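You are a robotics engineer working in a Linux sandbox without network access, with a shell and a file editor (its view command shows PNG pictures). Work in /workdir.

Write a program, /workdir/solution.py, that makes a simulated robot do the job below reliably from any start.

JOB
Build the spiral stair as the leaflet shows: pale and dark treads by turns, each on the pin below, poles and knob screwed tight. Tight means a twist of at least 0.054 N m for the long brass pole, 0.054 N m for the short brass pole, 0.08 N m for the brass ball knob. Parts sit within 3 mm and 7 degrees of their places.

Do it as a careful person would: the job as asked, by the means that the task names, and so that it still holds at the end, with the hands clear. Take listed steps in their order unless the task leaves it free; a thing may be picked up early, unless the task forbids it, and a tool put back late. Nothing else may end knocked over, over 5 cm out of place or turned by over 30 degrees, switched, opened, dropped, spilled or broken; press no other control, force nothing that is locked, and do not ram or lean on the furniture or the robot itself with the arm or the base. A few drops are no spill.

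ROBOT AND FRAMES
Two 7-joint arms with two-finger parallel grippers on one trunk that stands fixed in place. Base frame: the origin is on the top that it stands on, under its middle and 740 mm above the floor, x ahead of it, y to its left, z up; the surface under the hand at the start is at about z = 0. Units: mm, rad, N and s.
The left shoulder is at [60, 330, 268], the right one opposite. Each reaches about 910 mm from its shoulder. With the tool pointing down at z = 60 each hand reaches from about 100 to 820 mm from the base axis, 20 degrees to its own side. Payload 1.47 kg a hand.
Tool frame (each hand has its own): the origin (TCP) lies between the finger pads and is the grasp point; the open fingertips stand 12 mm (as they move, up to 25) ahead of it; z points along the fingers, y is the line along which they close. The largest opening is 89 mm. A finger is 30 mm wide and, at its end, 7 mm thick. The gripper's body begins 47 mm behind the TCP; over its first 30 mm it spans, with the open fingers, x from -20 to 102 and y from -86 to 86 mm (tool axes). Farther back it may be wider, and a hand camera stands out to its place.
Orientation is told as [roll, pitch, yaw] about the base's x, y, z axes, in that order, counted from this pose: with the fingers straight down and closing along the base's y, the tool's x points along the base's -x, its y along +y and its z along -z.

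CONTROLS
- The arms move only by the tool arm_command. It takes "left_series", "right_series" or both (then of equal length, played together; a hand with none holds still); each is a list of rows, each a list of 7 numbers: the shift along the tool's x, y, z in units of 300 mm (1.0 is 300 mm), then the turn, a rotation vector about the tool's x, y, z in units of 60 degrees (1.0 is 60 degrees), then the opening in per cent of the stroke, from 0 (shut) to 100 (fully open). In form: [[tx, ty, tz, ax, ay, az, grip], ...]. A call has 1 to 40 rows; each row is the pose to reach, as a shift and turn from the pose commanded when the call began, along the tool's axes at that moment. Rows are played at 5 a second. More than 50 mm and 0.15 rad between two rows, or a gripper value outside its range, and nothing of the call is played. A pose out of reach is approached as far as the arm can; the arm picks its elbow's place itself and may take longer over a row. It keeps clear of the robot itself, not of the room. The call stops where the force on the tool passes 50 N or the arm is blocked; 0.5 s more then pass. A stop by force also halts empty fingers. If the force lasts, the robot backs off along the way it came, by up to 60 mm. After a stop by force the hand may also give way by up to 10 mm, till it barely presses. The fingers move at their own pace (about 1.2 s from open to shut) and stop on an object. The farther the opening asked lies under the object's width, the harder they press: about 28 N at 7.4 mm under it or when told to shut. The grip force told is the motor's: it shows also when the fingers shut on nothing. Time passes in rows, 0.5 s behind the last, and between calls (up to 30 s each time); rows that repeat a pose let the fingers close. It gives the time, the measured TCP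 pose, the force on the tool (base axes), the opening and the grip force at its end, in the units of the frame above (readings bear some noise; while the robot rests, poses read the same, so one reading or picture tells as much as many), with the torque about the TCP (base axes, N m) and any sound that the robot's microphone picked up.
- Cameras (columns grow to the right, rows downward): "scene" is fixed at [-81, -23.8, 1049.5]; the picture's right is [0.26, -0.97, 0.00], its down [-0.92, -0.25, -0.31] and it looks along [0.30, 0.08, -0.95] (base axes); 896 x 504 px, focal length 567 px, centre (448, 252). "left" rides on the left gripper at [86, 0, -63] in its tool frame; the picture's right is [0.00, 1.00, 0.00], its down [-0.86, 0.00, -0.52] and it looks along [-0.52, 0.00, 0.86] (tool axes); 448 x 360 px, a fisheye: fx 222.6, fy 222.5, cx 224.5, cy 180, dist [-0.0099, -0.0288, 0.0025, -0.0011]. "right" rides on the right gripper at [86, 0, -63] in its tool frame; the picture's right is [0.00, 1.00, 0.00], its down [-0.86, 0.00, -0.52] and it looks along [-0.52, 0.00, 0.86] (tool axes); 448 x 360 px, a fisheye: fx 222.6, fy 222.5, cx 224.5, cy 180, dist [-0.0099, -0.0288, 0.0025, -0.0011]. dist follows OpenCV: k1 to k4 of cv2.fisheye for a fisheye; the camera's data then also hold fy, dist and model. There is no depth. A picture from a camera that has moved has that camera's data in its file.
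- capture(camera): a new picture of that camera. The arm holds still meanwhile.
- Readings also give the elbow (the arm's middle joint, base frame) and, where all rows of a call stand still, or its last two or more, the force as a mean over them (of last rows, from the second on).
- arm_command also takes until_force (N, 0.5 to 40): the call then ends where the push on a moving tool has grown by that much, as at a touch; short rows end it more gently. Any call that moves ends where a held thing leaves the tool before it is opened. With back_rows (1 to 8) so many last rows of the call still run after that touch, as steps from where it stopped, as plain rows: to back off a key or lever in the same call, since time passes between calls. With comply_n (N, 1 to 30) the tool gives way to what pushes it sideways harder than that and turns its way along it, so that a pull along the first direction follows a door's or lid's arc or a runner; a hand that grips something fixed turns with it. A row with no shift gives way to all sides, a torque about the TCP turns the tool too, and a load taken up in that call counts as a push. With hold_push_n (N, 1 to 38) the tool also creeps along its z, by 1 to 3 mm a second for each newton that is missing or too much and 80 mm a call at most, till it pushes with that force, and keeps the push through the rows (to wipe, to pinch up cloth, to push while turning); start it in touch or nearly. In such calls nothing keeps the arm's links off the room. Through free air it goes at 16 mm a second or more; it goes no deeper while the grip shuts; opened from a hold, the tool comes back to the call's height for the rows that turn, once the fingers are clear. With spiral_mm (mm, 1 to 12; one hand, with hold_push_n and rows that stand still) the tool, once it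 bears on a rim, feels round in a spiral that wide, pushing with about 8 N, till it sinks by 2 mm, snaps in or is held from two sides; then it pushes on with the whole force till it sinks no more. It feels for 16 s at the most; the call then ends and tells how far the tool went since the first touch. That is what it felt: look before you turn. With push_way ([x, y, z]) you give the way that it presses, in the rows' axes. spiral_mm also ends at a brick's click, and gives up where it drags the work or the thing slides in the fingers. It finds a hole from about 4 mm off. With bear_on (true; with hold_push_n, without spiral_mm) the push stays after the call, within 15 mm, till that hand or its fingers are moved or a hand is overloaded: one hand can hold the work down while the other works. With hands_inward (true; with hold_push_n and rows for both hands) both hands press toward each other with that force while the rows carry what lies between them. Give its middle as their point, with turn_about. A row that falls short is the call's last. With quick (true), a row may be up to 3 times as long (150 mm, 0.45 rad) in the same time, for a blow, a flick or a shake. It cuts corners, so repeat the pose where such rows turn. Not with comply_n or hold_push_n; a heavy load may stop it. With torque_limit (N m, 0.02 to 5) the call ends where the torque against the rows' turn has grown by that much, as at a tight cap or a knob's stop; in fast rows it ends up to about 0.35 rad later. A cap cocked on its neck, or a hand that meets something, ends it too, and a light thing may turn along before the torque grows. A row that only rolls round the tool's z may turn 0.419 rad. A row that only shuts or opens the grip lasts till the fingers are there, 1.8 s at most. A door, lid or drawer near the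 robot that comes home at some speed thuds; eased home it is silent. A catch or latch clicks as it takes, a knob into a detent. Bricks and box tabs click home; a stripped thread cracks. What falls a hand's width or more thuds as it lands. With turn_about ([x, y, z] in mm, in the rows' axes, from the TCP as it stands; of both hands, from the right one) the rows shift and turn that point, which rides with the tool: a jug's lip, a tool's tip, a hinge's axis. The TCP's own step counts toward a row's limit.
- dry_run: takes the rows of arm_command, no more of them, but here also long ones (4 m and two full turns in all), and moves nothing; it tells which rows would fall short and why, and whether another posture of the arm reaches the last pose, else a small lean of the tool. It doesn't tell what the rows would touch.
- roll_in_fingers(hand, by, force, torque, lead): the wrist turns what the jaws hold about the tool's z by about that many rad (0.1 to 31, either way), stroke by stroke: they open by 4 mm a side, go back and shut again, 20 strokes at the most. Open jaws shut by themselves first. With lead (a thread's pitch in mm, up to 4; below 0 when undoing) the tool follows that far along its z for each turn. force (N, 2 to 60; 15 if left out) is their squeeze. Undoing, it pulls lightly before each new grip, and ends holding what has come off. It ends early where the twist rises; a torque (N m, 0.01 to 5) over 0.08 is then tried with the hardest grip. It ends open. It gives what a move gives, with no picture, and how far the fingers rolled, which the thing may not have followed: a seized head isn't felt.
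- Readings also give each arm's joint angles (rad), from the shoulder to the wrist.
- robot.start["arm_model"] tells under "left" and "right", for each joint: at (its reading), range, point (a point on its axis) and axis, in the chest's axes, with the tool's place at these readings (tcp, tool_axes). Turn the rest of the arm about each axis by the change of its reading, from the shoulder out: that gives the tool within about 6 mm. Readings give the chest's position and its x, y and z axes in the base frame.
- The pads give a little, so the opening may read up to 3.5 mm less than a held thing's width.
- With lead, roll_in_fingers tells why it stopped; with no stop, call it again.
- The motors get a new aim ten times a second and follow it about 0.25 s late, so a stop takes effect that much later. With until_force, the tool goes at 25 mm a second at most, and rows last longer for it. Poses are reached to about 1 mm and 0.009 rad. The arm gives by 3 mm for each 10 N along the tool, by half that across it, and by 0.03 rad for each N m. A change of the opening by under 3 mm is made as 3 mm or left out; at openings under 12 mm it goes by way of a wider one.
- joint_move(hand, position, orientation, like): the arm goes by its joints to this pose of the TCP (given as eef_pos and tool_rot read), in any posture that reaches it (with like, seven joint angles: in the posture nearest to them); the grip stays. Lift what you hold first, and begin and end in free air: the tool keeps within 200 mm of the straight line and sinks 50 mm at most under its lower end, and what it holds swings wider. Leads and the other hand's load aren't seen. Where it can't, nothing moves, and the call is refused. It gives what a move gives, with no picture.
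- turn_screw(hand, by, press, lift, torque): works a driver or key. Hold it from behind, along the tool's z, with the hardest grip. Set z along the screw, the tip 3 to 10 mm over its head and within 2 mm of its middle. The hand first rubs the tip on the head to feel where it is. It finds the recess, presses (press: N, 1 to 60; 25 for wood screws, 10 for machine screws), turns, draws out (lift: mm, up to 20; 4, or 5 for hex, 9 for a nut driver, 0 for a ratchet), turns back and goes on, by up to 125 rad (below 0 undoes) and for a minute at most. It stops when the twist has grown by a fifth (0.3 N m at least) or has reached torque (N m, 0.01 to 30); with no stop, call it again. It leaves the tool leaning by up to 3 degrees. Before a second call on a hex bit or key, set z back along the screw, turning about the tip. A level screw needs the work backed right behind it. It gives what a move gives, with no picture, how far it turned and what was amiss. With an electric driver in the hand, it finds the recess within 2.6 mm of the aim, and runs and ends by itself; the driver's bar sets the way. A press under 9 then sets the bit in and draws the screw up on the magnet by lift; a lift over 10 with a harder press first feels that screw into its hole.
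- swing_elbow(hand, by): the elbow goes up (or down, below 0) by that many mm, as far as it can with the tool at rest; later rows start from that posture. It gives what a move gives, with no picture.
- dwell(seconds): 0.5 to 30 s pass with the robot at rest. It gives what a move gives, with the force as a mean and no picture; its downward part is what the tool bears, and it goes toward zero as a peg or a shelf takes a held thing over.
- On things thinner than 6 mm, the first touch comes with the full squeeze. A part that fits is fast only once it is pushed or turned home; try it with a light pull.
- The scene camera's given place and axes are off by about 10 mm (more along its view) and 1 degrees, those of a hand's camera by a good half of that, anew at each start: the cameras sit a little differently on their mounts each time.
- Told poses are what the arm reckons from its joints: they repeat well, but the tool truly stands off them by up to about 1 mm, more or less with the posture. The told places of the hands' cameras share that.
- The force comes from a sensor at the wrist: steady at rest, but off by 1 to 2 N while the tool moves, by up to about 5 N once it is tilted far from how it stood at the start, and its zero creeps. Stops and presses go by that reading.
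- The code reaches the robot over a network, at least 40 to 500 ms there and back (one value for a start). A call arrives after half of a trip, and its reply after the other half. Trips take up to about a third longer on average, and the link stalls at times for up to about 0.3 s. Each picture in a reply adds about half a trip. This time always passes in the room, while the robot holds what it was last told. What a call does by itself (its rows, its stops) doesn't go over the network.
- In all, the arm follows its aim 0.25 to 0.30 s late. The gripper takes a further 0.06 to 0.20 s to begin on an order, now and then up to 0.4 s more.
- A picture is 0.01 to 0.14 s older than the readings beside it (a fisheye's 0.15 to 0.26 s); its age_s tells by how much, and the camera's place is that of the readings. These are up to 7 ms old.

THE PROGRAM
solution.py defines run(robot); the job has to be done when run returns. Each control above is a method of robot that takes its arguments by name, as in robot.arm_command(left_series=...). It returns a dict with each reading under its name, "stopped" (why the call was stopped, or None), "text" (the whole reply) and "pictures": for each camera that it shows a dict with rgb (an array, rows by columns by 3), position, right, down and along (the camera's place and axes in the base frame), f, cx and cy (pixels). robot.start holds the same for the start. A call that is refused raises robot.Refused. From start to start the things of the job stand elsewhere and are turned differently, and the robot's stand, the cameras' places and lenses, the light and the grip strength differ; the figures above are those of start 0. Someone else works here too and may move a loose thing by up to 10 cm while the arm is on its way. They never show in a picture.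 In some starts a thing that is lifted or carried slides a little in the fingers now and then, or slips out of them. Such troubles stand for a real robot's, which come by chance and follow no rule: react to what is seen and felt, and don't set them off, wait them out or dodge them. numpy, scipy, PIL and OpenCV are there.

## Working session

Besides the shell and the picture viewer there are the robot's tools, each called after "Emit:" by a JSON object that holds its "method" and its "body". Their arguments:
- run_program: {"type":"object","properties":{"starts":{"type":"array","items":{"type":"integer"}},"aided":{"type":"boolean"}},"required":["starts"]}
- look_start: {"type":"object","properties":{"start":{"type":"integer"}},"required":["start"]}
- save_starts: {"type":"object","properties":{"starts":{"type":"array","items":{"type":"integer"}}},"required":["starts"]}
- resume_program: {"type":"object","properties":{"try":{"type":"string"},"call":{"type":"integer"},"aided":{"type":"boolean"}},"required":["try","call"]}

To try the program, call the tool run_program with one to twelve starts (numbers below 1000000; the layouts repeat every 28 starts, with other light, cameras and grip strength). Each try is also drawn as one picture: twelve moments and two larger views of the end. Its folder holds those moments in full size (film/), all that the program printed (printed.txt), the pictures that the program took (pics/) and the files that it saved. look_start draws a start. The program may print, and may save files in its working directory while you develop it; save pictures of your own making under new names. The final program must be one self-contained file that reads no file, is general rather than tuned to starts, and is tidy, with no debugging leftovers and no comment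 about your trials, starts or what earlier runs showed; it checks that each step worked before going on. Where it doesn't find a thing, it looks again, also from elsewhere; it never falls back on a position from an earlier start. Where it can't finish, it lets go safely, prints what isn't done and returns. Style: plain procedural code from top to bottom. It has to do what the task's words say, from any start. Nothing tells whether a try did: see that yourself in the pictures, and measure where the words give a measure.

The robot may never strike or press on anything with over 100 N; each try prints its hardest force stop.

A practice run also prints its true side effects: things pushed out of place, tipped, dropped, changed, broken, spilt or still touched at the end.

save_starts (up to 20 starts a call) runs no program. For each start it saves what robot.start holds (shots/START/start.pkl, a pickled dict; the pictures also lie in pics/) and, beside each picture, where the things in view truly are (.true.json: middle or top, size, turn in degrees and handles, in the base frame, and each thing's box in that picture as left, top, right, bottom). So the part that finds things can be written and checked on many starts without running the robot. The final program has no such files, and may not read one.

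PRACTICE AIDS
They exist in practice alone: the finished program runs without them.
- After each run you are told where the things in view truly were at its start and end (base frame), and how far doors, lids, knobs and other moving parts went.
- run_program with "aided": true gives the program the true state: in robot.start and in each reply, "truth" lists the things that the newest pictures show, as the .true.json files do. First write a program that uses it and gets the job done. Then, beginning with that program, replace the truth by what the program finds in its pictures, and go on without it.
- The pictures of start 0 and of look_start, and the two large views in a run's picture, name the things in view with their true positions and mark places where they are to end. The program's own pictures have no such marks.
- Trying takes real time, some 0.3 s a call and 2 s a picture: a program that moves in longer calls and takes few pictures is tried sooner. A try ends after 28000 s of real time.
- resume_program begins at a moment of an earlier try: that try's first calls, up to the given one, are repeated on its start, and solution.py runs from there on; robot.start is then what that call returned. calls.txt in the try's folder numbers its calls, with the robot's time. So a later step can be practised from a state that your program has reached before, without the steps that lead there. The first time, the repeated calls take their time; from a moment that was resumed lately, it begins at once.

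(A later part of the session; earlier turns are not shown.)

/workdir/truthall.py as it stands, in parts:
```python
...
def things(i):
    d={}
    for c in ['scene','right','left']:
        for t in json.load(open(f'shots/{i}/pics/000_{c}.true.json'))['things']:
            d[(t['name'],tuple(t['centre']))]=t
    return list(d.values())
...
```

```bash
cd /workdir; cat src/b_vision.py
```

```text
# ---------------------------------------------------------------- pictures

COLOUR_MIX = np.array([[0.3, 0.4, 0.2], [1.5, -1.5, 0], [0.5, 0.5, -1]], np.float32)


def edge_field(colour, floor=1.5):
    """Each pixel's edge direction, as the cosine and sine of its double; strong and weak edges count alike."""
    gx, gy = (cv2.Sobel(colour, cv2.CV_32F, dx, 1 - dx, scale=1 / 8) for dx in (1, 0))
    xx, yy, xy = (gx * gx).sum(2), (gy * gy).sum(2), (gx * gy).sum(2)
    return np.dstack([xx - yy, 2 * xy]) / (cv2.GaussianBlur(xx + yy, (0, 0), 1.0) + (xx + yy) + 2 * floor ** 2)[..., None] * 2


def make_view(picture, arm):
    """A hand camera's picture with all that is needed to lay outlines over it."""
    rgb = np.asarray(picture["rgb"], np.float32)
    u, _, vt = np.linalg.svd(np.array([picture["right"], picture["down"], picture["along"]], float).T)
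    even = cv2.GaussianBlur(16 * np.sqrt(rgb + 4) @ COLOUR_MIX.T, (0, 0), 0.6)
    field = edge_field(even, 2.5)
    view = Record(arm=arm, tool=arm.pose, rgb=rgb, colour=rgb @ COLOUR_MIX.T, even=even, field=field,
                  soft_field=cv2.GaussianBlur(field, (0, 0), 1.3), told=(np.array(picture["position"], float), u @ vt),
                  focus=np.array([picture["f"], picture.get("fy", picture["f"])]), lens=np.array(picture["dist"]),
                  centre=np.array([picture["cx"], picture["cy"]]), hand=[block(*box) for box in hand_boxes(arm.width)[:10]])
    mount_view(view)
    view.open = np.zeros(rgb.shape[:2], np.uint8)
    cv2.circle(view.open, tuple(int(c) for c in view.centre), 219, 1, -1)
    view.open[:3] = view.open[305:] = 0
    for box in hand_boxes(arm.width)[:8]:
        uv = project(view, outward(view.tool, hand_corners(box[None] + [-1, 1, -1, 1, 0, 1])))
        cv2.fillConvexPoly(view.open, cv2.convexHull(np.round(uv).astype(np.int32)), 0)
    return view


def mount_view(view):
    view.eye, view.axes = chain(view.told, (view.arm.mount[:3], turn(view.arm.mount[3:])))


def project(view, points):
    X = (points - view.eye) @ view.axes
    r = np.maximum(np.hypot(X[..., 0], X[..., 1]), 1e-9)
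    angle = np.arctan2(r, X[..., 2])
    a2, k = np.minimum(angle, 1.35) ** 2, view.lens
    return X[..., :2] * (angle * (1 + a2 * (k[0] + a2 * (k[1] + a2 * (k[2] + a2 * k[3])))) / r)[..., None] * view.focus + view.centre


def sample(image, uv, how=cv2.INTER_LINEAR):
    """An image's values at a table of pixel positions."""
    uv = uv.astype(np.float32)
    return cv2.remap(image, uv[..., 0], uv[..., 1], how)


def in_sight(view, uv):
    return sample(view.open, uv.reshape(-1, uv.shape[-2], 2), cv2.INTER_NEAREST).reshape(uv.shape[:-1]) > 0


# ---------------------------------------------------------------- outlines

def outline(solids, eye, spacing):
    """Points and directions along a shape's edges and silhouettes, as seen from the eye."""
    points, ways = [], []

    def line(a, b):
        a, b = np.array(a, float), np.array(b, float)
        count = int(norm(b - a) / spacing) + 1
        points.append(a + (np.arange(count)[:, None] + 0.5) / count * (b - a))
        ways.append(np.tile((b - a) / norm(b - a), (count, 1)))

    def ring(middle, r, u, v):
        angles = np.linspace(0, 2 * np.pi, int(2 * np.pi * r / spacing) + 3, endpoint=False)[:, None]
        points.append(middle + r * (np.cos(angles) * u + np.sin(angles) * v))
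        ways.append(np.cos(angles) * v - np.sin(angles) * u)

    for s in solids:
        if s.form == "prism":
            for a, b in zip(s.corners, np.roll(s.corners, -1, 0)):
                line([*a, s.z0], [*b, s.z0])
                line([*a, s.z1], [*b, s.z1])
        elif s.form == "ball":
            sight = (eye - s.middle) / norm(eye - s.middle)
            u = np.cross(sight, [0.02, 0.01, 1])
            sine = s.r / norm(eye - s.middle)
            ring(s.middle + sight * s.r * sine, s.r * np.sqrt(1 - sine ** 2), u / norm(u), np.cross(sight, u) / norm(u))
        else:
            for z in s.rims:
                ring(np.array([*s.xy, z]), s.r, *np.eye(3)[:2])
            toward = eye[:2] - s.xy
            if s.form == "rod" and norm(toward) > s.r:
                for angle in np.arctan2(toward[1], toward[0]) + np.array([-1, 1]) * np.arccos(s.r / norm(toward)):
                    xy = s.xy + polar(s.r, angle / DEG)
                    line([*xy, s.z0], [*xy, s.z1])
    return np.vstack(points), np.vstack(ways)


def hidden(solids, points, eye, grow):
    """Which points a shape, grown by that much, hides from the eye."""
    sight, out = eye - points, np.zeros(len(points), bool)
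    climb = np.where(abs(sight[:, 2]) < 1e-9, 1e-9, sight[:, 2])
    for s in solids:
        if s.form == "ball":
            t = np.clip(((s.middle - points) * sight).sum(1) / (sight * sight).sum(1), 0, 1)
            out |= norm(points + t[:, None] * sight - s.middle) < s.r + grow
        elif s.form != "rim":
            ta, tb = (s.z0 - grow - points[:, 2]) / climb, (s.z1 + grow - points[:, 2]) / climb
            first, last = np.maximum(np.minimum(ta, tb), 0), np.minimum(np.maximum(ta, tb), 1)
            if s.form == "rod":
                offset, way = points[:, :2] - s.xy, sight[:, :2]
                t = np.clip(-(offset * way).sum(1) / np.maximum((way * way).sum(1), 1e-9), first, np.maximum(first, last))
                out |= (first < last) & (norm(offset + t[:, None] * way) < s.r + grow)
            else:
                sides = np.roll(s.corners, -1, 0) - s.corners
                normals = sides[:, ::-1] * [1, -1] / norm(sides)[:, None]
                rate = sight[:, :2] @ normals.T
                rate[abs(rate) < 1e-9] = 1e-9
                t = ((normals * s.corners).sum(1) + grow - points[:, :2] @ normals.T) / rate
                out |= np.maximum(first, np.where(rate < 0, t, 0).max(1)) < np.minimum(last, np.where(rate > 0, t, 1).min(1))
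    return out


def seen_edges(view, group, pose, blockers=()):
    """The visible edge points of a group of (kind, pose within the group), with their pixels and normals."""
    members = [(kind, chain(pose, inner)) for kind, inner in group]
    points, ways = [], []
    for kind, where in members:
        eye = inward(where, view.eye)
        p, w = outline(SHAPES[kind], eye, max(norm(eye) / 110, 1.0))
        own = ~hidden(SHAPES[kind], p, eye, -0.12)
        p, w = outward(where, p[own]), w[own] @ where[1].T
        free = np.ones(len(p), bool)
        for other_kind, other in members + list(blockers):
            if other is not where:
                free &= ~hidden(SHAPES[other_kind], inward(other, p), inward(other, view.eye), 0.3)
        points.append(p[free])
        ways.append(w[free])
    points, ways = np.vstack(points), np.vstack(ways)
    if not len(points):
        return points, points[:, :2], points[:, :2]
    uv = project(view, points)
    along = project(view, points + 0.1 * ways) - uv
    keep = in_sight(view, uv) & (norm(along) * norm(points - view.eye) > 0.03 * view.focus[0])
    return points[keep], uv[keep], along[keep, ::-1] * [1, -1] / norm(along[keep])[:, None]


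def nearest_edges(view, uv, normals, reach):
    """How many pixels along each normal the picture's edge lies, and how much that counts."""
    steps = np.arange(-reach - 1, reach + 1.01, 0.5)
    lines = uv[:, None] + steps[:, None] * normals[:, None]
    aside = 0.8 * normals[:, None, ::-1] * [-1, 1]
    profile = sum(sample(view.colour, lines + k * aside, cv2.INTER_CUBIC) for k in (-1, 0, 1)) / 3
    slope = norm(profile[:, 2:] - profile[:, :-2])
    peaks = np.where((slope[:, 1:-1] >= slope[:, 2:]) & (slope[:, 1:-1] > slope[:, :-2]), slope[:, 1:-1], 0)
    best = (peaks * np.exp(-0.5 * (steps[2:-2] / (0.8 * reach)) ** 2)).argmax(1)
    before, top, after = (slope[np.arange(len(uv)), best + k] for k in range(3))
    offsets = steps[best + 2] + 0.25 * (before - after) / np.minimum(before - 2 * top + after, -1e-6)
    return np.where(peaks.max(1) > 0, offsets, 0), np.clip((np.where(peaks.max(1) > 0, top, 0) - 3) / 20, 0, 1)


def pixel_rates(view, points, normals):
    """How far each point's picture moves along its normal for a mm along x, y and z."""
    uv = project(view, points)
    return np.stack([((project(view, points + 0.1 * e) - uv) * normals).sum(1) / 0.1 for e in np.eye(3)], 1)


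def agreement(field, uv, normals):
    """How well the picture's edges at these pixels run the way the outline does, from -1 to 1."""
    values = sample(field, uv.reshape(-1, uv.shape[-2], 2)).reshape(uv.shape)
    return values[..., 0] * (normals[..., 0] ** 2 - normals[..., 1] ** 2) + values[..., 1] * 2 * normals[..., 0] * normals[..., 1]


def alone(kind):
    return [(kind, (np.zeros(3), np.eye(3)))]


def quality(views, group, pose, blockers=()):
    """The share of an outline that the pictures bear out."""
    total, count = 0.0, 20
    for view in views:
        _, uv, normals = seen_edges(view, group, pose, blockers)
        if len(uv):
            total, count = total + agreement(view.field, uv, normals).sum(), count + len(uv)
    return total / count


def fit(views, group, pose, freedom, reaches=(5, 3, 2, 1.5), blockers=(), expected=None):
    """Shift and turn an outline onto the pictures' edges. Freedom is how far from the expected pose
    it may be along and about x, y and z."""
    expected = expected or pose
    pull = np.diag(0.5 / np.array(freedom, float) ** 2)
    for reach in reaches:
        rows, offsets, weights = [np.zeros((0, 6))], [[]], [[]]
        for view in views:
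            points, uv, normals = seen_edges(view, group, pose, blockers)
            if len(points):
                rates = pixel_rates(view, points, normals)
                offset, weight = nearest_edges(view, uv, normals, reach)
                rows.append(np.c_[rates, np.cross(points - pose[0], rates)])
                offsets.append(offset)
                weights.append(weight)
        J, offsets, weights = np.vstack(rows), np.concatenate(offsets), np.concatenate(weights)
        back, change = np.r_[expected[0] - pose[0], turn_between(pose[1], expected[1])], np.zeros(6)
        for width in (2, 1, 0.5, 0.5):
            w = weights / (1 + ((offsets - J @ change) / max(width * reach / 3, 0.3)) ** 2)
            change = np.linalg.solve(J.T @ (J * w[:, None]) + pull, J.T @ (w * offsets) + pull @ back)
        pose = pose[0] + change[:3], turn(change[3:]) @ pose[1]
    return pose


def likeliest(views, kind, poses, count):
    """The few of many poses whose outlines lie best on the pictures, none much like another."""
    places, turns = np.array([p for p, _ in poses]), np.array([R for _, R in poses])
    points, ways = FACES[kind]
    points, ways = places[:, None] + points @ turns.transpose(0, 2, 1), ways @ turns.transpose(0, 2, 1)
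    scores = 0
    for view in views:
        uv = project(view, points)
        along = project(view, points + 0.1 * ways) - uv
        normals = along[..., ::-1] * [1, -1] / np.maximum(norm(along), 1e-9)[..., None]
        scores = scores + (agreement(view.soft_field, uv, normals) * in_sight(view, uv)).sum(1)
    chosen = []
    for _ in range(count):
        best = scores.argmax()
        chosen.append(poses[best])
        scores[norm(points - points[best]).max(1) < 5] = -np.inf
    return chosen


def upper_edges(solids):
    """The edges that show from above, with thin rods as lines: enough to compare many poses quickly."""
    eye = np.array([1.0, 1.0, 1e4])
    points, ways = outline([s for s in solids if s.form != "ball"], eye, 4.0)
    keep = ~hidden(solids, points, eye, -0.12) & (points[:, 2] > 1) & (ways[:, 2] < 0.5)
    rods = [[*s.xy, z] for s in solids if s.form == "rod" and s.r < 2 for z in np.arange(s.z0 + 6, s.z1, 6)]
    return np.vstack([points[keep], *rods]), np.vstack([ways[keep], *[UP] * len(rods)])


FACES = {kind: upper_edges(SHAPES[kind]) for kind in ("plinth", "tread", "landing")}


# ---------------------------------------------------------------- finding the parts

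CELL = 1.5   # of the plans that are searched for round and for brass things
LEVEL = (50, 50, 0.3, 0.002, 0.002, 1)
LOOSE = (50, 50, 10, 0.2, 0.2, 1)


def ring_kernel(radii):
    y, x = np.mgrid[-11:12, -11:12] * CELL
    band = sum(np.exp(-0.5 * ((np.hypot(x, y) - r) / 1.1) ** 2) / r for r in radii)
    angle = 2 * np.arctan2(y, x)
    return [(band * wave(angle) / band.sum()).astype(np.float32) for wave in (np.cos, np.sin)]


def plan(views, area, z, radii=None):
    """Over an area (x0, x1, y0, y1) at a height: how well rings of these radii show, or else how brassy it is."""
    x, y = np.meshgrid(np.arange(area[0], area[1], CELL), np.arange(area[2], area[3], CELL))
    cells = np.dstack([x, y, np.full_like(x, z)])
    total, weights = np.zeros(x.shape), np.full(x.shape, 0.3)
    for view in views:
        uv = project(view, cells)
        slant = norm(cells[..., :2] - view.eye[:2]) / (view.eye[2] - z)
        weight = cv2.erode(in_sight(view, uv).astype(np.uint8), np.ones((9, 9))) * np.clip(1.5 - slant, 0, 1) ** 2
        if radii:
            field = edge_field(sample(view.even, uv), 2.5)
            value = sum(cv2.filter2D(field[..., i], -1, kernel) for i, kernel in enumerate(ring_kernel(radii)))
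        else:
            rgb = sample(view.rgb, uv) + 6
            value = cv2.erode(cv2.GaussianBlur(np.log(rgb[..., 1] / rgb[..., 2]), (0, 0), 1), np.ones((3, 3)))
        total, weights = total + weight * value, weights + weight
    return total / weights


def peaks(values, area, count):
    """The places of a plan's highest peaks."""
    values = values.astype(np.float32)
    rows, columns = np.nonzero(values == cv2.dilate(values, np.ones((15, 15))))
    order = np.argsort(-values[rows, columns])[:count]
    return np.c_[area[0] + columns[order] * CELL, area[2] + rows[order] * CELL]


def best_views(views, point, count=3):
    """The views that show a point and its surroundings best."""
    around = point + np.array([[0, 0, 0], [0, 0, 0], [35, 0, 0], [-35, 0, 0], [0, 35, 0], [0, -35, 0]])
    merits = [in_sight(v, project(v, around)).mean() ** 2 * (v.eye - point)[2] / norm(v.eye - point) ** 2 for v in views]
    return [views[i] for i in np.argsort(merits)[::-1][:count] if merits[i] > 0.25 * max(merits)]


def best_fit(views, kind, guesses, freedom, blockers=()):
    """The part that comes of the best of several guesses."""
    poses = [fit(views, alone(kind), guess, freedom, blockers=blockers) for guess in guesses]
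    marks = [quality(views, alone(kind), pose, blockers) for pose in poses]
    return Record(kind=kind, pose=poses[int(np.argmax(marks))], quality=max(marks))


def find_plinth(views, area):
    found = []
    for xy in peaks(plan(views, area, MAT_TOP + BOSS_TOP, [12]) + plan(views, area, MAT_TOP + BOSS_TOP), area, 6):
        near = best_views(views, np.array([*xy, 30]), 1)
        guesses = [(np.array([*xy, MAT_TOP]), spin(a)) for a in np.arange(0, 360, 2) * DEG]
        found += [best_fit(near, "plinth", likeliest(near, "plinth", guesses, 5), (50, 50, 5, 0.02, 0.02, 1))] if near else []
    return max(found, key=lambda part: part.quality, default=None)


def finger_edges(view):
    """Points along the silhouettes of the wide open fingers, with their pixels and normals."""
    edges = np.array([[[-15, 44.75, -22], [-15, 44.75, 6]], [[-11, 44.4, 10], [11, 44.4, 10]],
                      [[15, 46, 10.2], [15, 50, 10.2]], [[15, 52, 7], [15, 52, -2]]])
    lines = [np.linspace(*edge * [1, side, 1], int(norm(edge[1] - edge[0])) + 2) for edge in edges for side in (1, -1)]
    points, ahead = (outward(view.tool, np.vstack([line[part] for line in lines])) for part in (slice(-1), slice(1, None)))
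    uv = project(view, points)
    along = project(view, ahead) - uv
    return points, uv, along[:, ::-1] * [1, -1] / norm(along)[:, None]


def calibrate(views, plinth):
    """Work out how a hand's camera really sits, from its fingers and from the plinth as seen from several sides.
    Returns the plinth's pose."""
    arm, sightings = views[0].arm, []
    for view in views:
        guesses = [shifted(plinth, [dx, dy, 0]) for dx in range(-20, 21, 2) for dy in range(-20, 21, 2)]
        seen = best_fit([view], "plinth", likeliest([view], "plinth", guesses, 2), (50, 50, 8, 0.02, 0.02, 0.05))
        points, uv, normals = seen_edges(view, alone("plinth"), seen.pose)
        if len(uv) > 150 and seen.quality > 0.45:
            offsets, weights = nearest_edges(view, uv, normals, 1.5)
            sightings.append((view, inward(seen.pose, points), uv + offsets[:, None] * normals, normals, weights))
    if len(sightings) < 2:
        raise Trouble(f"the {arm.name} camera does not make out the plinth")
    pose = np.array([*plinth[0][:2], MAT_TOP]), spin(heading(plinth[1]))
    pull = np.diag([0, 0, 0] + [0.1] * 3 + [3e4] * 3)
    for width, finger_reach in ((20, 0), (5, 0), (2, 0), (1, 0), (3, 7), (2, 5), (1, 3), (0.6, 2), (0.5, 2), (0.5, 2)):
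        measured = []
        for view, own, targets, normals, weights in sightings:
            points = outward(pose, own)
            measured.append((view, points, normals, ((targets - project(view, points)) * normals).sum(1), weights, 1))
        for view in views if finger_reach else ():
            points, uv, normals = finger_edges(view)
            measured.append((view, points, normals, *nearest_edges(view, uv, normals, finger_reach), 0))
        matrix, wish = pull, -pull @ np.r_[0, 0, 0, arm.mount]
        for view, points, normals, offsets, weights, on_plinth in measured:
            rates = pixel_rates(view, points, normals)
            J = np.c_[on_plinth * rates[:, :2], on_plinth * np.cross(points - pose[0], rates)[:, 2],
                      -rates @ view.axes, -np.cross(points - view.eye, rates) @ view.axes]
            w = weights / (1 + (offsets / width) ** 2)
            matrix, wish = matrix + J.T @ (J * w[:, None]), wish + J.T @ (w * offsets)
        change = np.linalg.solve(matrix, wish)
        pose, arm.mount = (pose[0] + [*change[:2], 0], spin(change[2]) @ pose[1]), arm.mount + change[3:]
        for view in views:
            mount_view(view)
    return pose


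LEANS = [np.eye(3)] + [turn(np.array([*polar(size * DEG, way), 0])) for size in (9, 17) for way in range(0, 360, 60)]


def step_at(views, top, kinds, blockers):
    """The tread or landing whose hub's top is about here."""
    near, found = best_views(views, top), []
    for kind in kinds if near else ():
        guesses = [(top - RISE * tip[:, 2], tip @ spin(a)) for a in np.arange(0, 360, 4) * DEG for tip in LEANS]
        found.append(best_fit(near, kind, likeliest(near, kind, guesses, 2), LOOSE, blockers))
    return max(found, key=lambda part: part.quality, default=None)


def brightness(views, part):
    """How light a step's plate is against the rest of the pictures."""
    spots = outward(part.pose, np.array([[*polar(r, a), 6] for r in (24, 32, 40, 48) for a in (2, 10, 18, 26)]))
    values = []
    for view in best_views(views, spots.mean(0)):
        uv = project(view, spots)
        seen = in_sight(view, uv)
        if seen.any():
            values.append(np.median(sample(view.rgb, uv[None])[0, seen, 1]) / np.median(view.rgb[view.open > 0, 1]))
    return np.median(values) if values else np.nan


def find_steps(views, area, known, count, blockers=()):
    """Treads and landings in an area, other than the known parts."""
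    layers = {z: plan(views, area, z, [6.4, 12]) for z in (RISE, RISE + MAT_TOP / 2, RISE + MAT_TOP)}
    found = []
    for xy in peaks(np.max(list(layers.values()), 0), area, count):
        cell = int(round((xy[1] - area[2]) / CELL)), int(round((xy[0] - area[0]) / CELL))
        top = np.array([*xy, max(layers, key=lambda z: layers[z][cell])])
        if all(norm(top[:2] - part.pose[0][:2]) > 20 for part in known + found):
            part = step_at(views, top, ("tread", "landing"), blockers)
            if part and part.quality > GOOD:
                part.brightness = brightness(views, part)
                found.append(part)
    return found


def knob_guesses(middle):
    lying = [spin(a) @ turn([0, 81 * DEG, 0]) for a in np.arange(0, 360, 30) * DEG]
    return [(middle - BALL_MIDDLE * R[:, 2], R) for R in lying] + [(middle + [0, 0, 4 - BALL_MIDDLE], np.eye(3))]


def find_knob(views, area, known, blockers=()):
    found = []
    for xy in peaks(plan(views, area, 21) + plan(views, area, 21, [12]), area, 8):
        middle = np.array([*xy, 21])
        near = best_views(views, middle)
        if near and all(sphere_gap(spheres_at(part.kind, part.pose), np.array([[*middle, 0]])) > 3 for part in known):
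            found.append(best_fit(near, "knob", knob_guesses(middle), (8, 8, 6, 0.3, 0.3, 0.3), blockers))
    return max(found, key=lambda part: part.quality, default=None)


def find_pole(views, area, kind, known, blockers=()):
    found = []
    for xy in peaks(np.min([plan(views, area, z) for z in (45, 65, 85)], 0), area, 5):
        foot = np.array([*xy, MAT_TOP])
        near = best_views(views, foot + 70 * UP, 4)
        if near and all(norm(xy - part.pose[0][:2]) > 15 for part in known):
            found.append(best_fit(near, kind, [(foot, np.eye(3))], (8, 8, 2, 0.02, 0.02, 0.001), blockers))
    return max(found, key=lambda part: part.quality, default=None)


GOOD = 0.0
```

```bash
cd /workdir; cat src/c_motion.py; cat t_survey.py; cat dev.py; cat mock.py; cat mont.py; cat truthall.py
```

```text
# ---------------------------------------------------------------- the arms and the room round them

def make_arm(start, name):
    model, chest = start["arm_model"][name], np.array(start["chest position"])
    axes = np.array(model["axis"], float)
    u, _, vt = np.linalg.svd(np.array(model["tool_axes"], float).T)
    return Record(name=name, side=1 if name == "right" else -1, at=np.array(model["at"]), limits=np.array(model["range"]),
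                  points=np.array(model["point"]) + chest, axes=axes / norm(axes)[:, None],
                  tool=(np.array(model["tcp"]) + chest, u @ vt), mount=np.zeros(6), grip=100.0, held=None, parked=False)


def forward(arm, q):
    """The tool's pose and the joints' points and axes at these joint angles."""
    shift, R, points, axes = np.zeros(3), np.eye(3), [], []
    for point, axis, change in zip(arm.points, arm.axes, q - arm.at):
        points.append(R @ point + shift)
        axes.append(R @ axis)
        step = turn(axis * change)
        shift, R = shift + R @ (point - step @ point), R @ step
    return chain((shift, R), arm.tool), np.array(points), np.array(axes)


def solve(arm, pose, q, free=range(7)):
    """The joint angles nearest to q that reach a pose, or None."""
    q, free = np.array(q, float), list(free)
    for _ in range(30):
        (p, R), points, axes = forward(arm, q)
        error = np.r_[(pose[0] - p) / 300, turn_between(R, pose[1])]
        if norm(error) < 2e-3:
            return q
        J = np.c_[np.cross(axes, p - points) / 300, axes].T[:, free]
        change = J.T @ np.linalg.solve(J @ J.T + 1e-4 * np.eye(6), error)
        q[free] += change * min(1, 0.5 / abs(change).max())
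    return None


def posture(arm, pose):
    """The joint angles with the elbow up that reach a pose, or None."""
    wrist = pose[0] - 250 * pose[1][:, 2] - arm.points[0]
    bearing = np.arctan2(wrist[1], wrist[0])
    guess = [bearing * arm.side, 0.2, 0, 1.8, 0, 1.2, arm.side * (bearing - heading(pose[1]) - np.pi)]
    q = solve(arm, pose, guess, (0, 1, 3, 4, 5, 6))
    if q is not None:
        q[6] = wrap(q[6])
    return q


def within_limits(arm, q, margin):
    return q is not None and bool(np.all((q > arm.limits[:, 0] + margin) & (q < arm.limits[:, 1] - margin)))


def link_spheres(arm, q):
    """Spheres over the arm: seven on the column and upper arm, then the elbow, forearm and wrist."""
    (tcp, R), points, axes = forward(arm, q)
    shoulder, elbow, wrist, flange = points[1], points[3], points[5], tcp - 160 * R[:, 2]
    forearm = axes[4] * np.sign(axes[4] @ (wrist - elbow))
    links = [(shoulder * [1, 1, 0], shoulder - 90 * UP, 4, 66), (shoulder, (shoulder + elbow) / 2, 3, 78),
             ((shoulder + 3 * elbow) / 4, elbow, 2, 78), (wrist - 250 * forearm, wrist, 6, 56),
             (flange - 95 * R[:, 2], flange - 10 * R[:, 2], 3, 50)]
    return np.array([[*middle, r] for a, b, n, r in links for middle in np.linspace(a, b, n)])


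def hand_corners(boxes):
    return np.vstack([boxes[:, [i, j, k]] for i in (0, 1) for j in (2, 3) for k in (4, 5)])


def box_gap(boxes, spheres):
    beyond = np.maximum(boxes[:, 0::2] - spheres[:, None, :3], spheres[:, None, :3] - boxes[:, 1::2])
    return (norm(np.maximum(beyond, 0)) + np.minimum(beyond.max(2), 0) - spheres[:, 3:]).min()


def sphere_gap(a, b):
    return (cdist(a[:, :3], b[:, :3]) - a[:, 3:] - b[:, 3]).min()


def bench_round(x, y):
    """What the arms keep out of round a plinth at (x, y): boxes, and the foot of the leaning leaflet."""
    far = 2000
    boxes = [[-far, far, -far, far, -far, -3],                          # the bench
             [x - 135, x + 205, y - 405, y + 405, -far, MAT_TOP - 3],   # the mat
             [x + 385, far, -far, far, -far, far],                      # the wall behind
             [-far, far, -far, y - 650, -far, far],                     # the wall on the right
             [x + 200, far, -far, far, 590, far],                       # the shelf
             [x - 150, far, y + 420, far, -far, 75],                    # cloths beside the mat
             [x - 100, far, -far, y - 425, -far, 60],
             [-far, 70, -50, 50, -far, 95], [-far, 20, -40, 40, -far, far]]   # the scene camera's post
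    return Record(boxes=np.array(boxes, float), leaflet=x + 215, middle=np.array([x, y]))


def obstacles(job, arm, without=(), other_q=None):
    """Spheres over the things that stand about and over the other arm."""
    other = job.arms[HANDS[arm.name == "right"]]
    q = other.q if other_q is None else other_q
    tool = forward(other, q)[0]
    hand = outward(tool, np.array([[0, 0, 0], [0, -35, -50], [0, 35, -50], [60, 0, -80], [-10, 0, -110]], float))
    things = [spheres_at(part.kind, part.pose) for part in job.parts if part is not arm.held and not any(part is w for w in without)]
    return np.vstack(things + [link_spheres(other, q) + [0, 0, 0, 15], np.c_[hand, np.full(5, 70)]])


def clearance(job, arm, q, pose, width, cloud, load=None):
    """The smallest gap round the arm, its hand and the hand's load (spheres in the tool's axes)."""
    boxes, links = hand_boxes(width), link_spheres(arm, q)
    corners = outward(pose, hand_corners(boxes))
    probes = np.vstack([np.c_[corners, np.zeros(len(corners))], links[6:]])
    near = np.vstack([cloud[norm(cloud[:, :3] - pose[0]) < 200 + cloud[:, 3]], links[:7] + [0, 0, 0, 10]])
    gaps = [box_gap(boxes, np.c_[inward(pose, near[:, :3]), near[:, 3]]), sphere_gap(links[6:], cloud),
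            sphere_gap(links[13:], links[:6])]
    if load is not None:
        carried = np.c_[outward(pose, load[:, :3]), load[:, 3]]
        probes = np.vstack([probes, carried])
        gaps.append(sphere_gap(carried, near))
    before_leaflet = (job.bench.leaflet - probes[:, 0]) * 0.875 + probes[:, 2] * 0.485
    return min(*gaps, box_gap(job.bench.boxes, probes), (np.maximum(before_leaflet, probes[:, 2] - 270) - probes[:, 3]).min())


# ---------------------------------------------------------------- moving

def take_readings(job, reply):
    for arm in job.arms.values():
        arm.pose = np.array(reply[arm.name + "_eef_pos"], float), tool_axes(*reply[arm.name + "_tool_rot"])
        arm.q = np.array(reply[arm.name + "_joint angles"], float)
        arm.width = reply[arm.name + "_gripper_width"]
        arm.force = np.array(reply[arm.name + "_ft_force"], float)
        arm.moment = np.array(reply[arm.name + "_moment"], float)
    return reply


def at_pose(a, b, mm=3.0, angle=0.025):
    return norm(a[0] - b[0]) < mm and norm(turn_between(a[1], b[1])) < angle


def sweep(start, end, step=40.0):
    """Poses along the straight way from start to end, a row apart."""
    shift, swing = end[0] - start[0], turn_between(start[1], end[1])
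    rows = int(max(norm(shift) / step, norm(swing) / 0.13)) + 1
    return [(start[0] + share * shift, turn(share * swing) @ start[1]) for share in np.arange(1, rows + 1) / rows]


def play(job, arm, poses, **options):
    """Send poses to an arm as rows. Returns why it stopped, or None."""
    while poses:
        batch, poses = poses[:40], poses[40:]
        rows = [[*(inward(arm.aim, p) / 300), *(turn_between(arm.aim[1], R) @ arm.aim[1] / (60 * DEG)), arm.grip] for p, R in batch]
        reply = take_readings(job, job.robot.arm_command(**{arm.name + "_series": np.array(rows).tolist()}, **options))
        arm.parked = False
        if reply["stopped"] or "hold_push_n" in options or not at_pose(arm.pose, batch[-1], 5.0, 0.04):
            arm.aim = arm.pose
            return reply["stopped"] or (None if "hold_push_n" in options else "it fell short")
        arm.aim = batch[-1]
    return None


def move(job, arm, pose, step=40.0):
    """A straight move through free air, which ends at rest."""
    stopped = play(job, arm, sweep(arm.aim, pose, step) + [pose] * 2)
    if stopped:
        raise Trouble(f"the {arm.name} arm stopped: {stopped}")


def feel(job, arm, pose, force, step=4.0):
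    """A straight move that ends at a touch. Returns whether something stopped it."""
    return play(job, arm, sweep(arm.aim, pose, step), until_force=force) is not None


def set_grip(job, arm, percent):
    arm.grip = float(percent)
    play(job, arm, [arm.aim] * 3)


def line_gap(job, arm, q, poses, width, cloud, load=None):
    """The smallest gap along poses that are played as rows, and the joint angles at their end."""
    gap = np.inf
    for pose in poses:
        q = solve(arm, pose, q)
        if not within_limits(arm, q, 0.06):
            return -np.inf, None
        gap = min(gap, clearance(job, arm, q, pose, width, cloud, load))
    return gap, q


def find_route(job, arm, goal, margin=14.0):
    """The lowest roomy way to a pose: straight up, across by the joints, straight down. None if there is none."""
    cloud, width = obstacles(job, arm), max(arm.width, arm.grip * 0.89)
    load = None if arm.held is None else spheres_at(arm.held.kind, arm.in_hand)
    q_goal = posture(arm, goal)
    if not within_limits(arm, q_goal, 0.08):
        return None
    at_start, at_goal = (min(margin, clearance(job, arm, q, pose, width, cloud, load)) - 3
                         for q, pose in ((arm.q, arm.aim), (q_goal, goal)))
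    best, least_lack = None, 8.0
    for height in [goal[0][2]] + [h for h in range(120, 441, 40) if h > goal[0][2] + 10]:
        top, over = (shifted(pose, max(height - pose[0][2], 0) * UP) for pose in (arm.aim, goal))
        rising, q_top = line_gap(job, arm, arm.q, sweep(arm.aim, top, 25), width, cloud, load)
        q_over = posture(arm, over)
        if rising < at_start or not within_limits(arm, q_over, 0.08):
            continue
        if line_gap(job, arm, q_over, sweep(over, goal, 25), width, cloud, load)[0] < max(at_goal, 1):
            continue
        for via in ([], [(q_top + q_over) / 2 + [0, -0.35, 0, 0.25, 0, 0, 0]]):
            stops = [q_top] + via + [q_over]
            way = [q for a, b in zip(stops, stops[1:]) for q in np.linspace(a, b, int(abs(b - a).max() / 0.06) + 2)[1:]]
            ramp, lack = 2.0 * np.arange(len(way)), 0.0
            for q, need in zip(way, np.minimum(np.minimum(at_start + ramp, at_goal + ramp[::-1]), margin)):
                gap = clearance(job, arm, q, forward(arm, q)[0], width, cloud, load) if within_limits(arm, q, 0.05) else -np.inf
                lack = max(lack, need - gap if gap > min(at_start, 2) else np.inf)
                if lack >= least_lack:
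                    break
            if lack < least_lack:
                best, least_lack = (top, stops, over), lack
            if lack == 0:
                return best
    return best


def travel(job, arm, goal):
    """Bring a hand, with what it holds, to a pose in free air."""
    route = find_route(job, arm, goal)
    if route is None:
        raise Trouble(f"no clear way for the {arm.name} arm")
    top, stops, over = route
    if not at_pose(arm.aim, top):
        move(job, arm, top)
    hops = [q for a, b in zip(stops, stops[1:]) for q in np.linspace(a, b, int(abs(b - a).max() / 1.3) + 2)[1:]]
    for q, pose in zip(hops, [forward(arm, q)[0] for q in hops[:-1]] + [over]):
        angles = Rotation.from_matrix(pose[1] @ tool_axes(0, 0, 0).T).as_euler("xyz")
        try:
            reply = job.robot.joint_move(hand=arm.name, position=pose[0].tolist(), orientation=angles.tolist(), like=q.tolist())
        except job.robot.Refused as refusal:
            raise Trouble(f"the {arm.name} arm cannot go there: {refusal}")
        take_readings(job, reply)
        arm.aim, arm.parked = pose if at_pose(arm.pose, pose) else arm.pose, False
        if reply["stopped"]:
            raise Trouble(f"the {arm.name} arm stopped: {reply['stopped']}")
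    move(job, arm, goal)


def camera_over(xy, height, pitch, yaw):
    """The tool's pose that puts its camera at a height over a spot."""
    R = tool_axes(0, pitch, yaw)
    return np.array([*xy, height]) - R @ [86, 0, -63], R


def rest_pose(job, arm):
    x, y = job.bench.middle
    return np.array([x + 5, y - arm.side * 400, 250]), tool_axes(0, 0, -arm.side * 130 * DEG)


def park(job, arm):
    if not arm.parked:
        travel(job, arm, rest_pose(job, arm))
        arm.parked = True


import pickle, time
def run(robot):
    job = Record(robot=robot, arms={h: make_arm(robot.start, h) for h in HANDS}, parts=[], bench=bench_round(320, 0))
    take_readings(job, robot.start)
    for a in job.arms.values(): a.aim = a.pose
    D=[]; truth={}
    def cap(arm):
        r=robot.capture(camera=arm.name)
        D.append(dict(hand=arm.name,pic=r['pictures'][arm.name],tool=arm.pose,width=arm.width,q=arm.q))
        for t in r['truth']: truth[t['name'],tuple(np.round(np.array(t['centre'])/20))]=t
        
    for h,y in (('right',-90),('left',140)):
        arm=job.arms[h]; g=camera_over((320,y),330,0.3,-arm.side*90*DEG)
        travel(job,arm,g); cap(arm)
    x,y=[t['centre'][:2] for t in truth.values() if 'plinth' in t['name']][0]
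    job.bench=bench_round(x,y)
    def view(arm,dx,dy,z,pitch,yaw):
        g=camera_over((x+dx,y-arm.side*dy),z,pitch,-arm.side*yaw*DEG)
        try: travel(job,arm,g)
        except Trouble as e: print('NO',e,dx,dy); return
        cap(arm)
    L,Rr=job.arms['left'],job.arms['right']
    view(L,-20,220,310,0.2,60); view(L,60,330,310,0.3,120); park(job,L)
    view(Rr,-70,0,230,0.1,20); view(Rr,80,20,250,0.2,180); view(Rr,20,160,310,0.3,100); view(Rr,0,310,310,0.3,90); park(job,Rr)
    view(L,80,20,250,0.2,180); view(L,0,-40,300,0.4,100); view(L,-70,0,230,0.1,20)
    for d in D: d['pic']['rgb']=np.array(d['pic']['rgb'])
    pickle.dump((D,list(truth.values())),open('survey.pkl','wb'))
import sys,glob,pickle,time,types,numpy as np,cv2
sys.path.insert(0,'/workdir')
from mont import montage
def lib(parts=('a_shapes','b_vision','c_motion')):
    src=''.join(open(f'/workdir/src/{p}.py').read() for p in parts); open('/tmp/lib_.py','w').write(src)
    sys.path.insert(0,'/tmp'); import lib_; return lib_
def load_survey(S,f):
    D,T=pickle.load(open(f,'rb')); arms={h:S.Record(name=h,mount=np.zeros(6)) for h in S.HANDS}; V=[]
    for d in D:
        a=arms[d['hand']]; a.pose=d['tool']; a.width=d['width']; V.append(S.make_view(d['pic'],a))
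    return V,T,arms
def draw(S,view,items,scale=3,pad=14,size=None,gam=0.8,centre=None):
    """items: list of (group,pose[,blockers])"""
    U=[S.seen_edges(view,*it)[1] for it in items]; uv=np.vstack(U)
    if not len(uv): return np.zeros((10,10,3),np.uint8)
    lo=np.maximum(uv.min(0)-pad,0).astype(int); hi=np.minimum(uv.max(0)+pad,[448,360]).astype(int)
    im=(255*(view.rgb[lo[1]:hi[1],lo[0]:hi[0]]/255.)**gam).astype(np.uint8)
    if size: scale=size/max(im.shape[:2])
    im=cv2.resize(im,None,fx=scale,fy=scale,interpolation=cv2.INTER_CUBIC)
    for u,c in zip(U,[(255,0,255),(0,255,255),(0,255,0)]*20):
        for q in (u-lo+.5)*scale-.5: cv2.circle(im,tuple(np.round(q*4).astype(int)),3,c,-1,cv2.LINE_AA,2)
    return im[::-1,::-1]
"""kinematic stand-in for the robot"""
import pickle, numpy as np, truthall
from scipy.spatial.transform import Rotation
class Mock:
    class Refused(Exception): pass
    def __init__(s,S,i):
        s.S=S; s.start=pickle.load(open(f'/workdir/shots/{i}/start.pkl','rb')); s.T=truthall.things(i)
        if not any('plinth' in t['name'] for t in s.T):
            c=[t for t in s.T if 'long' in t['name']][0]['centre']; s.T.append(dict(name='slate plinth',centre=[c[0]-113,c[1]-345,29]))
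        s.arm={h:S.make_arm(s.start,h) for h in S.HANDS}; s.q={h:np.array(s.start[h+'_joint angles']) for h in S.HANDS}
        s.pose={h:(np.array(s.start[h+'_eef_pos']),S.tool_axes(*s.start[h+'_tool_rot'])) for h in S.HANDS}; s.w={h:89. for h in S.HANDS}; s.calls=0; s.rows=0
    def reply(s):
        r=dict(stopped=None,text='',time=0); s.calls+=1
        for h in s.q:
            r[h+'_eef_pos']=s.pose[h][0].tolist(); r[h+'_tool_rot']=Rotation.from_matrix(s.pose[h][1]@np.diag([-1.,1,-1])).as_euler('xyz').tolist()
            r[h+'_joint angles']=s.q[h].tolist(); r[h+'_gripper_width']=s.w[h]; r[h+'_ft_force']=[0,0,0]; r[h+'_moment']=[0,0,0]
        return r
    def arm_command(s,**kw):
        for h in s.q:
            rows=kw.get(h+'_series')
            if not rows: continue
            assert len(rows)<=40
            p0,R0=s.pose[h]; s.rows+=len(rows)
            for r in rows:
                pose=p0+R0@np.array(r[:3])*300,R0@s.S.turn(np.array(r[3:6])*np.pi/3)
                assert s.S.at_pose(pose,s.pose[h],50,0.15)
                q=s.S.solve(s.arm[h],pose,s.q[h]); assert s.S.within_limits(s.arm[h],q,0),(h,q)
                s.q[h]=q; s.pose[h]=pose; s.w[h]=r[6]*.89
        return s.reply()
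    def joint_move(s,hand,position,orientation,like):
        s.pose[hand]=np.array(position),s.S.tool_axes(*orientation); s.q[hand]=np.array(like); return s.reply()
    def swing_elbow(s,hand,by):
        s.q[hand]=s.S.posture(s.arm[hand],s.pose[hand]); return s.reply()
    def capture(s,camera): return dict(pictures={camera:dict(rgb=None)},truth=s.T)
def explain(S,job,arm,q,pose,width,cloud,load=None):
    boxes,links=S.hand_boxes(width),S.link_spheres(arm,q); c=S.outward(pose,S.hand_corners(boxes)); probes=np.vstack([np.c_[c,np.zeros(len(c))],links[6:]])
    f=lambda a:S.box_gap(boxes,np.c_[S.inward(pose,a[:,:3]),a[:,3]])
    bl=(job.bench.leaflet-probes[:,0])*.875+probes[:,2]*.485
    d=dict(hand_cloud=f(cloud),hand_self=f(links[:7]+[0,0,0,10]),arm_cloud=S.sphere_gap(links[6:],cloud),wrist_self=S.sphere_gap(links[13:],links[:6]),leaflet=(np.maximum(bl,probes[:,2]-270)-probes[:,3]).min())
    for i,b in enumerate(job.bench.boxes): d['box%d'%i]=S.box_gap(b[None],probes)
    return {k:round(float(v)) for k,v in d.items() if v<25}
import sys,pickle,cv2,numpy as np
def montage(ims,cols,scale=1,out='/tmp/v.png',rot=False,labels=None):
    ims=[cv2.resize(np.ascontiguousarray(i[::-1,::-1] if rot else i),None,fx=scale,fy=scale,interpolation=cv2.INTER_CUBIC) for i in ims]
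    h=max(i.shape[0] for i in ims); w=max(i.shape[1] for i in ims)
    M=np.zeros((h*((len(ims)+cols-1)//cols),w*cols,3),np.uint8)
    for k,i in enumerate(ims):
        i=np.ascontiguousarray(i)
        if labels: cv2.putText(i,str(labels[k]),(3,14),0,0.5,(255,255,0),1)
        M[k//cols*h:k//cols*h+i.shape[0],k%cols*w:k%cols*w+i.shape[1]]=i
    cv2.imwrite(out,M[...,::-1])
import json,pickle,numpy as np,sys
def things(i):
    d={}
    for c in ['scene','right','left']:
        for t in json.load(open(f'shots/{i}/pics/000_{c}.true.json'))['things']:
            d[(t['name'],tuple(t['centre']))]=t
    return list(d.values())
if __name__=='__main__':
  for i in range(28):
    s=pickle.load(open(f'shots/{i}/start.pkl','rb'))
    T=things(i)
    p=s['pictures']['scene']
    print(i,'L',s['left_eef_pos'],'R',s['right_eef_pos'],'cam',p['position'],p['f'],len(T))
    for t in T:
        if 'tread' in t['name'] and t['tilt']==0 and t['foot_top_z'][0]==10: continue
        print('    ',t['name'].split()[0],t['name'].split()[-1],[int(x) for x in t['centre']],t.get('yaw'),t.get('tilt'),end=';')
    print()
```

View /workdir/start0/pics/000_scene.png

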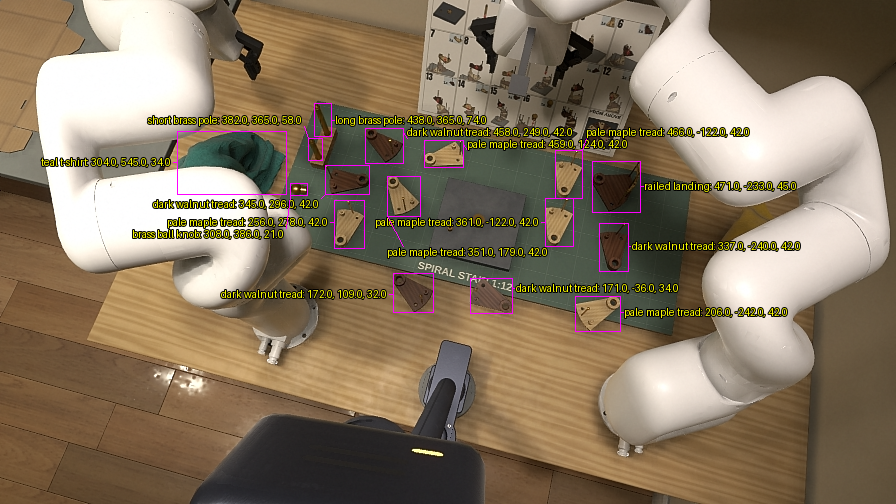

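```bash
cd /workdir; cat /tmp/d.py; cat exp_head.py; python -c "
import truthall,json
for t in truthall.things(0): print(t)
" | cut -c1-420; cat runs/019*start0/printed.txt | tail -30 | cut -c1-400; ls runs
```

```text
import sys; sys.path.insert(0,'/workdir')
from dev import *
S=lib(); from lib_ import *
out={}
for f in sorted(glob.glob('runs/*/survey.pkl')):
    t=time.time(); V,T,arms=load_survey(S,f)
    pl=find_plinth(V[:1],(150,480,-300,130))
    ps=[calibrate([v for v in V if v.arm.name==h],pl.pose) for h in HANDS]; pl.pose=(ps[0][0]+ps[1][0])/2,ps[0][1]
    x,y=pl.pose[0][:2]; area=(x-230,x+260,y-470,y+470)
    st=find_steps(V,area,[pl],24,[('plinth',pl.pose)]); t1=time.time()-t
    L=[]
    for p in st:
        c=outward(p.pose,np.array([28,15.4,32.] if p.kind=='tread' else [28,27.5,35])); tt=min(T,key=lambda t:norm(np.array(t['centre'][:2])-c[:2])); e=c-tt['centre']
        ok=norm(e)<8 and p.kind in tt['name']
        L.append((p.quality,f"{p.quality:.2f}"+(f"{tt['name'][0]}{p.brightness:.1f}({norm(e):.0f},{wrap(heading(p.pose[1])-tt['yaw']*DEG)/DEG:.0f}"+(f",t{lean(p.pose[1])/DEG:.0f}/{tt['tilt']:.0f}" if tt['tilt'] or lean(p.pose[1])>0.03 else '')+")" if ok else 'X')))
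    good=[p for p in st if p.quality>0.42]
    print(f[5:16],len(good),round(t1,1),' '.join(l for q,l in sorted(L)[::-1][:15]))
    known=good+[pl]; bl=[(p.kind,p.pose) for p in known]
    for kind in ('long pole','short pole','knob'):
        p=find_knob(V,area,known) if kind=='knob' else find_pole(V,area,kind,known)
        tt=[t for t in T if kind.split()[0] in t['name']][0]; c=outward(p.pose,np.array([0,0,{'knob':15.5,'long pole':64,'short pole':47.5}[kind]]))
        print('     ',kind,round(p.quality,2),(c-tt['centre']).round(1),round(lean(p.pose[1])/DEG,1),end=''); known.append(p)
    print(round(time.time()-t,1)); out[f]=[(p.kind,p.pose) for p in known],{h:arms[h].mount for h in HANDS}
pickle.dump(out,open('/tmp/found.pkl','wb'))
import numpy as np
from scipy.spatial.transform import Rotation as Rot
R0=np.diag([-1.,1.,-1.])
def rot(r,p,y): return Rot.from_euler('xyz',[r,p,y]).as_matrix()@R0
def axis_turn(a,t):
    K=np.array([[0,-a[2],a[1]],[a[2],0,-a[0]],[-a[1],a[0],0]]); return np.eye(3)+np.sin(t)*K+(1-np.cos(t))*K@K
def arm_of(start,h):
    m=start['arm_model'][h]; c=np.array(start['chest position']); ax=np.array(m['axis'],float)
    u,_,vt=np.linalg.svd(np.array(m['tool_axes']).T)
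    return dict(at=np.array(m['at']),range=np.array(m['range']),point=np.array(m['point'])+c,axis=ax/np.linalg.norm(ax,axis=1)[:,None],tcp=np.array(m['tcp'])+c,R=u@vt,side=1 if h=='right' else -1)
def fk(A,q):
    R=np.eye(3); t=np.zeros(3); pts=[]; axs=[]
    for p,a,d in zip(A['point'],A['axis'],np.asarray(q)-A['at']):
        pts.append(R@p+t); axs.append(R@a); Q=axis_turn(a,d); t=t+R@(p-Q@p); R=R@Q
    return R@A['tcp']+t,R@A['R'],np.array(pts),np.array(axs)
def ik(A,p,R,q,free=(0,1,3,4,5,6)):
    q=np.array(q,float); free=list(free)
    for _ in range(40):
        p1,R1,pts,axs=fk(A,q); e=np.r_[(p-p1)/300,Rot.from_matrix(R@R1.T).as_rotvec()]
        if np.linalg.norm(e)<1e-4: return q
        J=np.c_[np.cross(axs,p1-pts)/300,axs].T[:,free]
        d=J.T@np.linalg.solve(J@J.T+1e-4*np.eye(6),e); q[free]+=d*min(1,0.5/abs(d).max())
    return None
def posture(A,p,R,q3=0.):
    w=p-R[:,2]*250-A['point'][0]; az=np.arctan2(w[1],w[0]); yaw=np.arctan2(-R[1,0],-R[0,0])
    q=ik(A,np.array(p,float),R,[az*A['side']-q3,0.2,q3,1.8,0,1.2,A['side']*(az-yaw-np.pi)])
    if q is not None: q[6]=(q[6]+np.pi)%(2*np.pi)-np.pi
    return q
import numpy as np, pickle
from scipy.spatial.transform import Rotation as Rot
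R0=np.diag([-1.,1.,-1.])
def rot(r,p,y): return Rot.from_euler('xyz',[r,p,y]).as_matrix()@R0
S={}
def upd(r):
    S['r']=r
    return r
def pose(h):
    r=S['r']; return np.array(r[h+'_eef_pos'],float), rot(*r[h+'_tool_rot'])
def show(h,r,p,R):
    p1,R1=pose(h)
    print(h,np.round(p,1),'err',np.round(p1-p,1),np.round(Rot.from_matrix(R1@R.T).as_rotvec(),3),(r['stopped'] or '')[:40],r[h+'_gripper_width'],'F',r[h+'_ft_force'],r[h+'_moment'])
def move(robot,h,p,R,grip=None,step=40,astep=0.13,hold=0,**kw):
    if grip is not None: S[h+'g']=grip
    grip=S[h+'g']
    p0,Rc=S[h]
    d=Rc.T@(np.array(p,float)-p0); w=Rot.from_matrix(Rc.T@R).as_rotvec()
    n=int(max(1,np.ceil(np.linalg.norm(d)/step),np.ceil(np.linalg.norm(w)/astep)))
    rows=[list(d*k/n/300)+list(w*k/n/(np.pi/3))+[grip] for k in range(1,n+1)]
    rows+=[rows[-1]]*hold
    r=upd(robot.arm_command(**{h+'_series':rows},**kw))
    S[h]=np.array(p,float),R
    show(h,r,p,R)
    if r['stopped']: S[h]=pose(h)
    return r
def extra(r):
    print('  TEXT',[l for l in r['text'].split('\n') if not l.startswith(('left_','right_','chest','time'))])
PICS=[]
def cap(robot,c):
    r=robot.capture(camera=c); PICS.append((c,r['pictures'][c],S['r'],r.get('truth'))); return r
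def jm(robot,h,p,rpy,q3=0.):
    like=[float(a) for a in posture(arm_of(START[0],h),np.array(p,float),rot(*rpy),q3)]; print('like',np.round(like,3))
    r=upd(robot.joint_move(hand=h,position=list(p),orientation=list(rpy),**({'like':like} if like else {})))
    S[h]=np.array(p,float),rot(*rpy); show(h,r,*S[h]); extra(r)
START=[]
{'name': 'pale maple tread', 'centre': [206.0, -242.0, 42.0], 'size': [80.0, 55.0, 65.0], 'yaw': 114.0, 'tilt': 0, 'foot_top_z': [10.0, 75.0]}
{'name': 'dark walnut tread', 'centre': [172.0, 109.0, 32.0], 'size': [80.0, 55.0, 65.0], 'yaw': -132.0, 'tilt': 0, 'foot_top_z': [0.0, 65.0], 'box': [18, 2, 53, 43]}
{'name': 'pale maple tread', 'centre': [361.0, -122.0, 42.0], 'size': [80.0, 55.0, 65.0], 'yaw': -15.0, 'tilt': 0, 'foot_top_z': [10.0, 75.0], 'box': [-11, 132, -7, 145]}
{'name': 'dark walnut tread', 'centre': [458.0, 249.0, 42.0], 'size': [80.0, 55.0, 65.0], 'yaw': -130.0, 'tilt': 0, 'foot_top_z': [10.0, 75.0], 'box': [49, 126, 107, 170]}
{'name': 'pale maple tread', 'centre': [459.0, 124.0, 42.0], 'size': [80.0, 55.0, 65.0], 'yaw': -74.0, 'tilt': 0, 'foot_top_z': [10.0, 75.0], 'box': [15, 141, 50, 179]}
{'name': 'dark walnut tread', 'centre': [171.0, -36.0, 34.0], 'size': [80.0, 55.0, 65.0], 'yaw': 62.0, 'tilt': 19, 'foot_top_z': [-10.0, 79.0]}
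{'name': 'pale maple tread', 'centre': [256.0, 278.0, 42.0], 'size': [80.0, 55.0, 65.0], 'yaw': -15.0, 'tilt': 0, 'foot_top_z': [10.0, 75.0], 'box': [47, -3, 113, 70]}
{'name': 'dark walnut tread', 'centre': [337.0, -240.0, 42.0], 'size': [80.0, 55.0, 65.0], 'yaw': -6.0, 'tilt': 0, 'foot_top_z': [10.0, 75.0]}
{'name': 'pale maple tread', 'centre': [466.0, -122.0, 42.0], 'size': [80.0, 55.0, 65.0], 'yaw': -15.0, 'tilt': 0, 'foot_top_z': [10.0, 75.0], 'box': [-13, 149, 4, 192]}
{'name': 'dark walnut tread', 'centre': [345.0, 296.0, 42.0], 'size': [80.0, 55.0, 65.0], 'yaw': 88.0, 'tilt': 0, 'foot_top_z': [10.0, 75.0], 'box': [68, 61, 124, 109]}
{'name': 'pale maple tread', 'centre': [351.0, 179.0, 42.0], 'size': [80.0, 55.0, 65.0], 'yaw': -152.0, 'tilt': 0, 'foot_top_z': [10.0, 75.0], 'box': [9, 66, 71, 131]}
{'name': 'railed landing', 'centre': [471.0, -233.0, 45.0], 'size': [80.0, 79.0, 71.0], 'yaw': -143.0, 'tilt': 0, 'foot_top_z': [10.0, 81.0], 'box': [-13, 163, -8, 181]}
{'name': 'long brass pole', 'centre': [438.0, 365.0, 74.0], 'size': [12.0, 12.0, 128.0], 'yaw': 90.0, 'tilt': 0, 'foot_top_z': [10.0, 138.0], 'box': [101, 140, 142, 186]}
{'name': 'short brass pole', 'centre': [382.0, 365.0, 58.0], 'size': [12.0, 12.0, 95.0], 'yaw': 90.0, 'tilt': 0, 'foot_top_z': [10.0, 105.0], 'box': [104, 101, 137, 126]}
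{'name': 'brass ball knob', 'centre': [308.0, 386.0, 21.0], 'size': [24.0, 24.0, 31.0], 'yaw': -80.0, 'tilt': 81, 'foot_top_z': [7.0, 36.0], 'box': [129, 39, 157, 61]}
{'name': 'teal t-shirt', 'centre': [304.0, 545.0, 34.0], 'corners': [[202.0, 569.0, 2.0], [379.0, 442.0, 6.0], [411.0, 525.0, 13.0], [314.0, 654.0, 9.0]], 'top_z': 120.0, 'own_corners': [[373.0, 545.0, 2.0], [316.0, 545.0, 1.0], [275.0, 639.0, 1.0], [363.0, 463.0, 5.0]], 'lies_open': 0.21, 'neck': [213.0, 550.0, 2.0], 'box': [189, -22, 359, 128]}
002_start1
004_start6
005_start6
006_start6
007_start6
008_start6
009_start6
010_start6
011_start6
012_start6
013_start6
014_start6
015_start0
015_start5
016_start5
017_start18
018_start21
019_start0
019_start11
019_start15
019_start17
019_start27
019_start8
```

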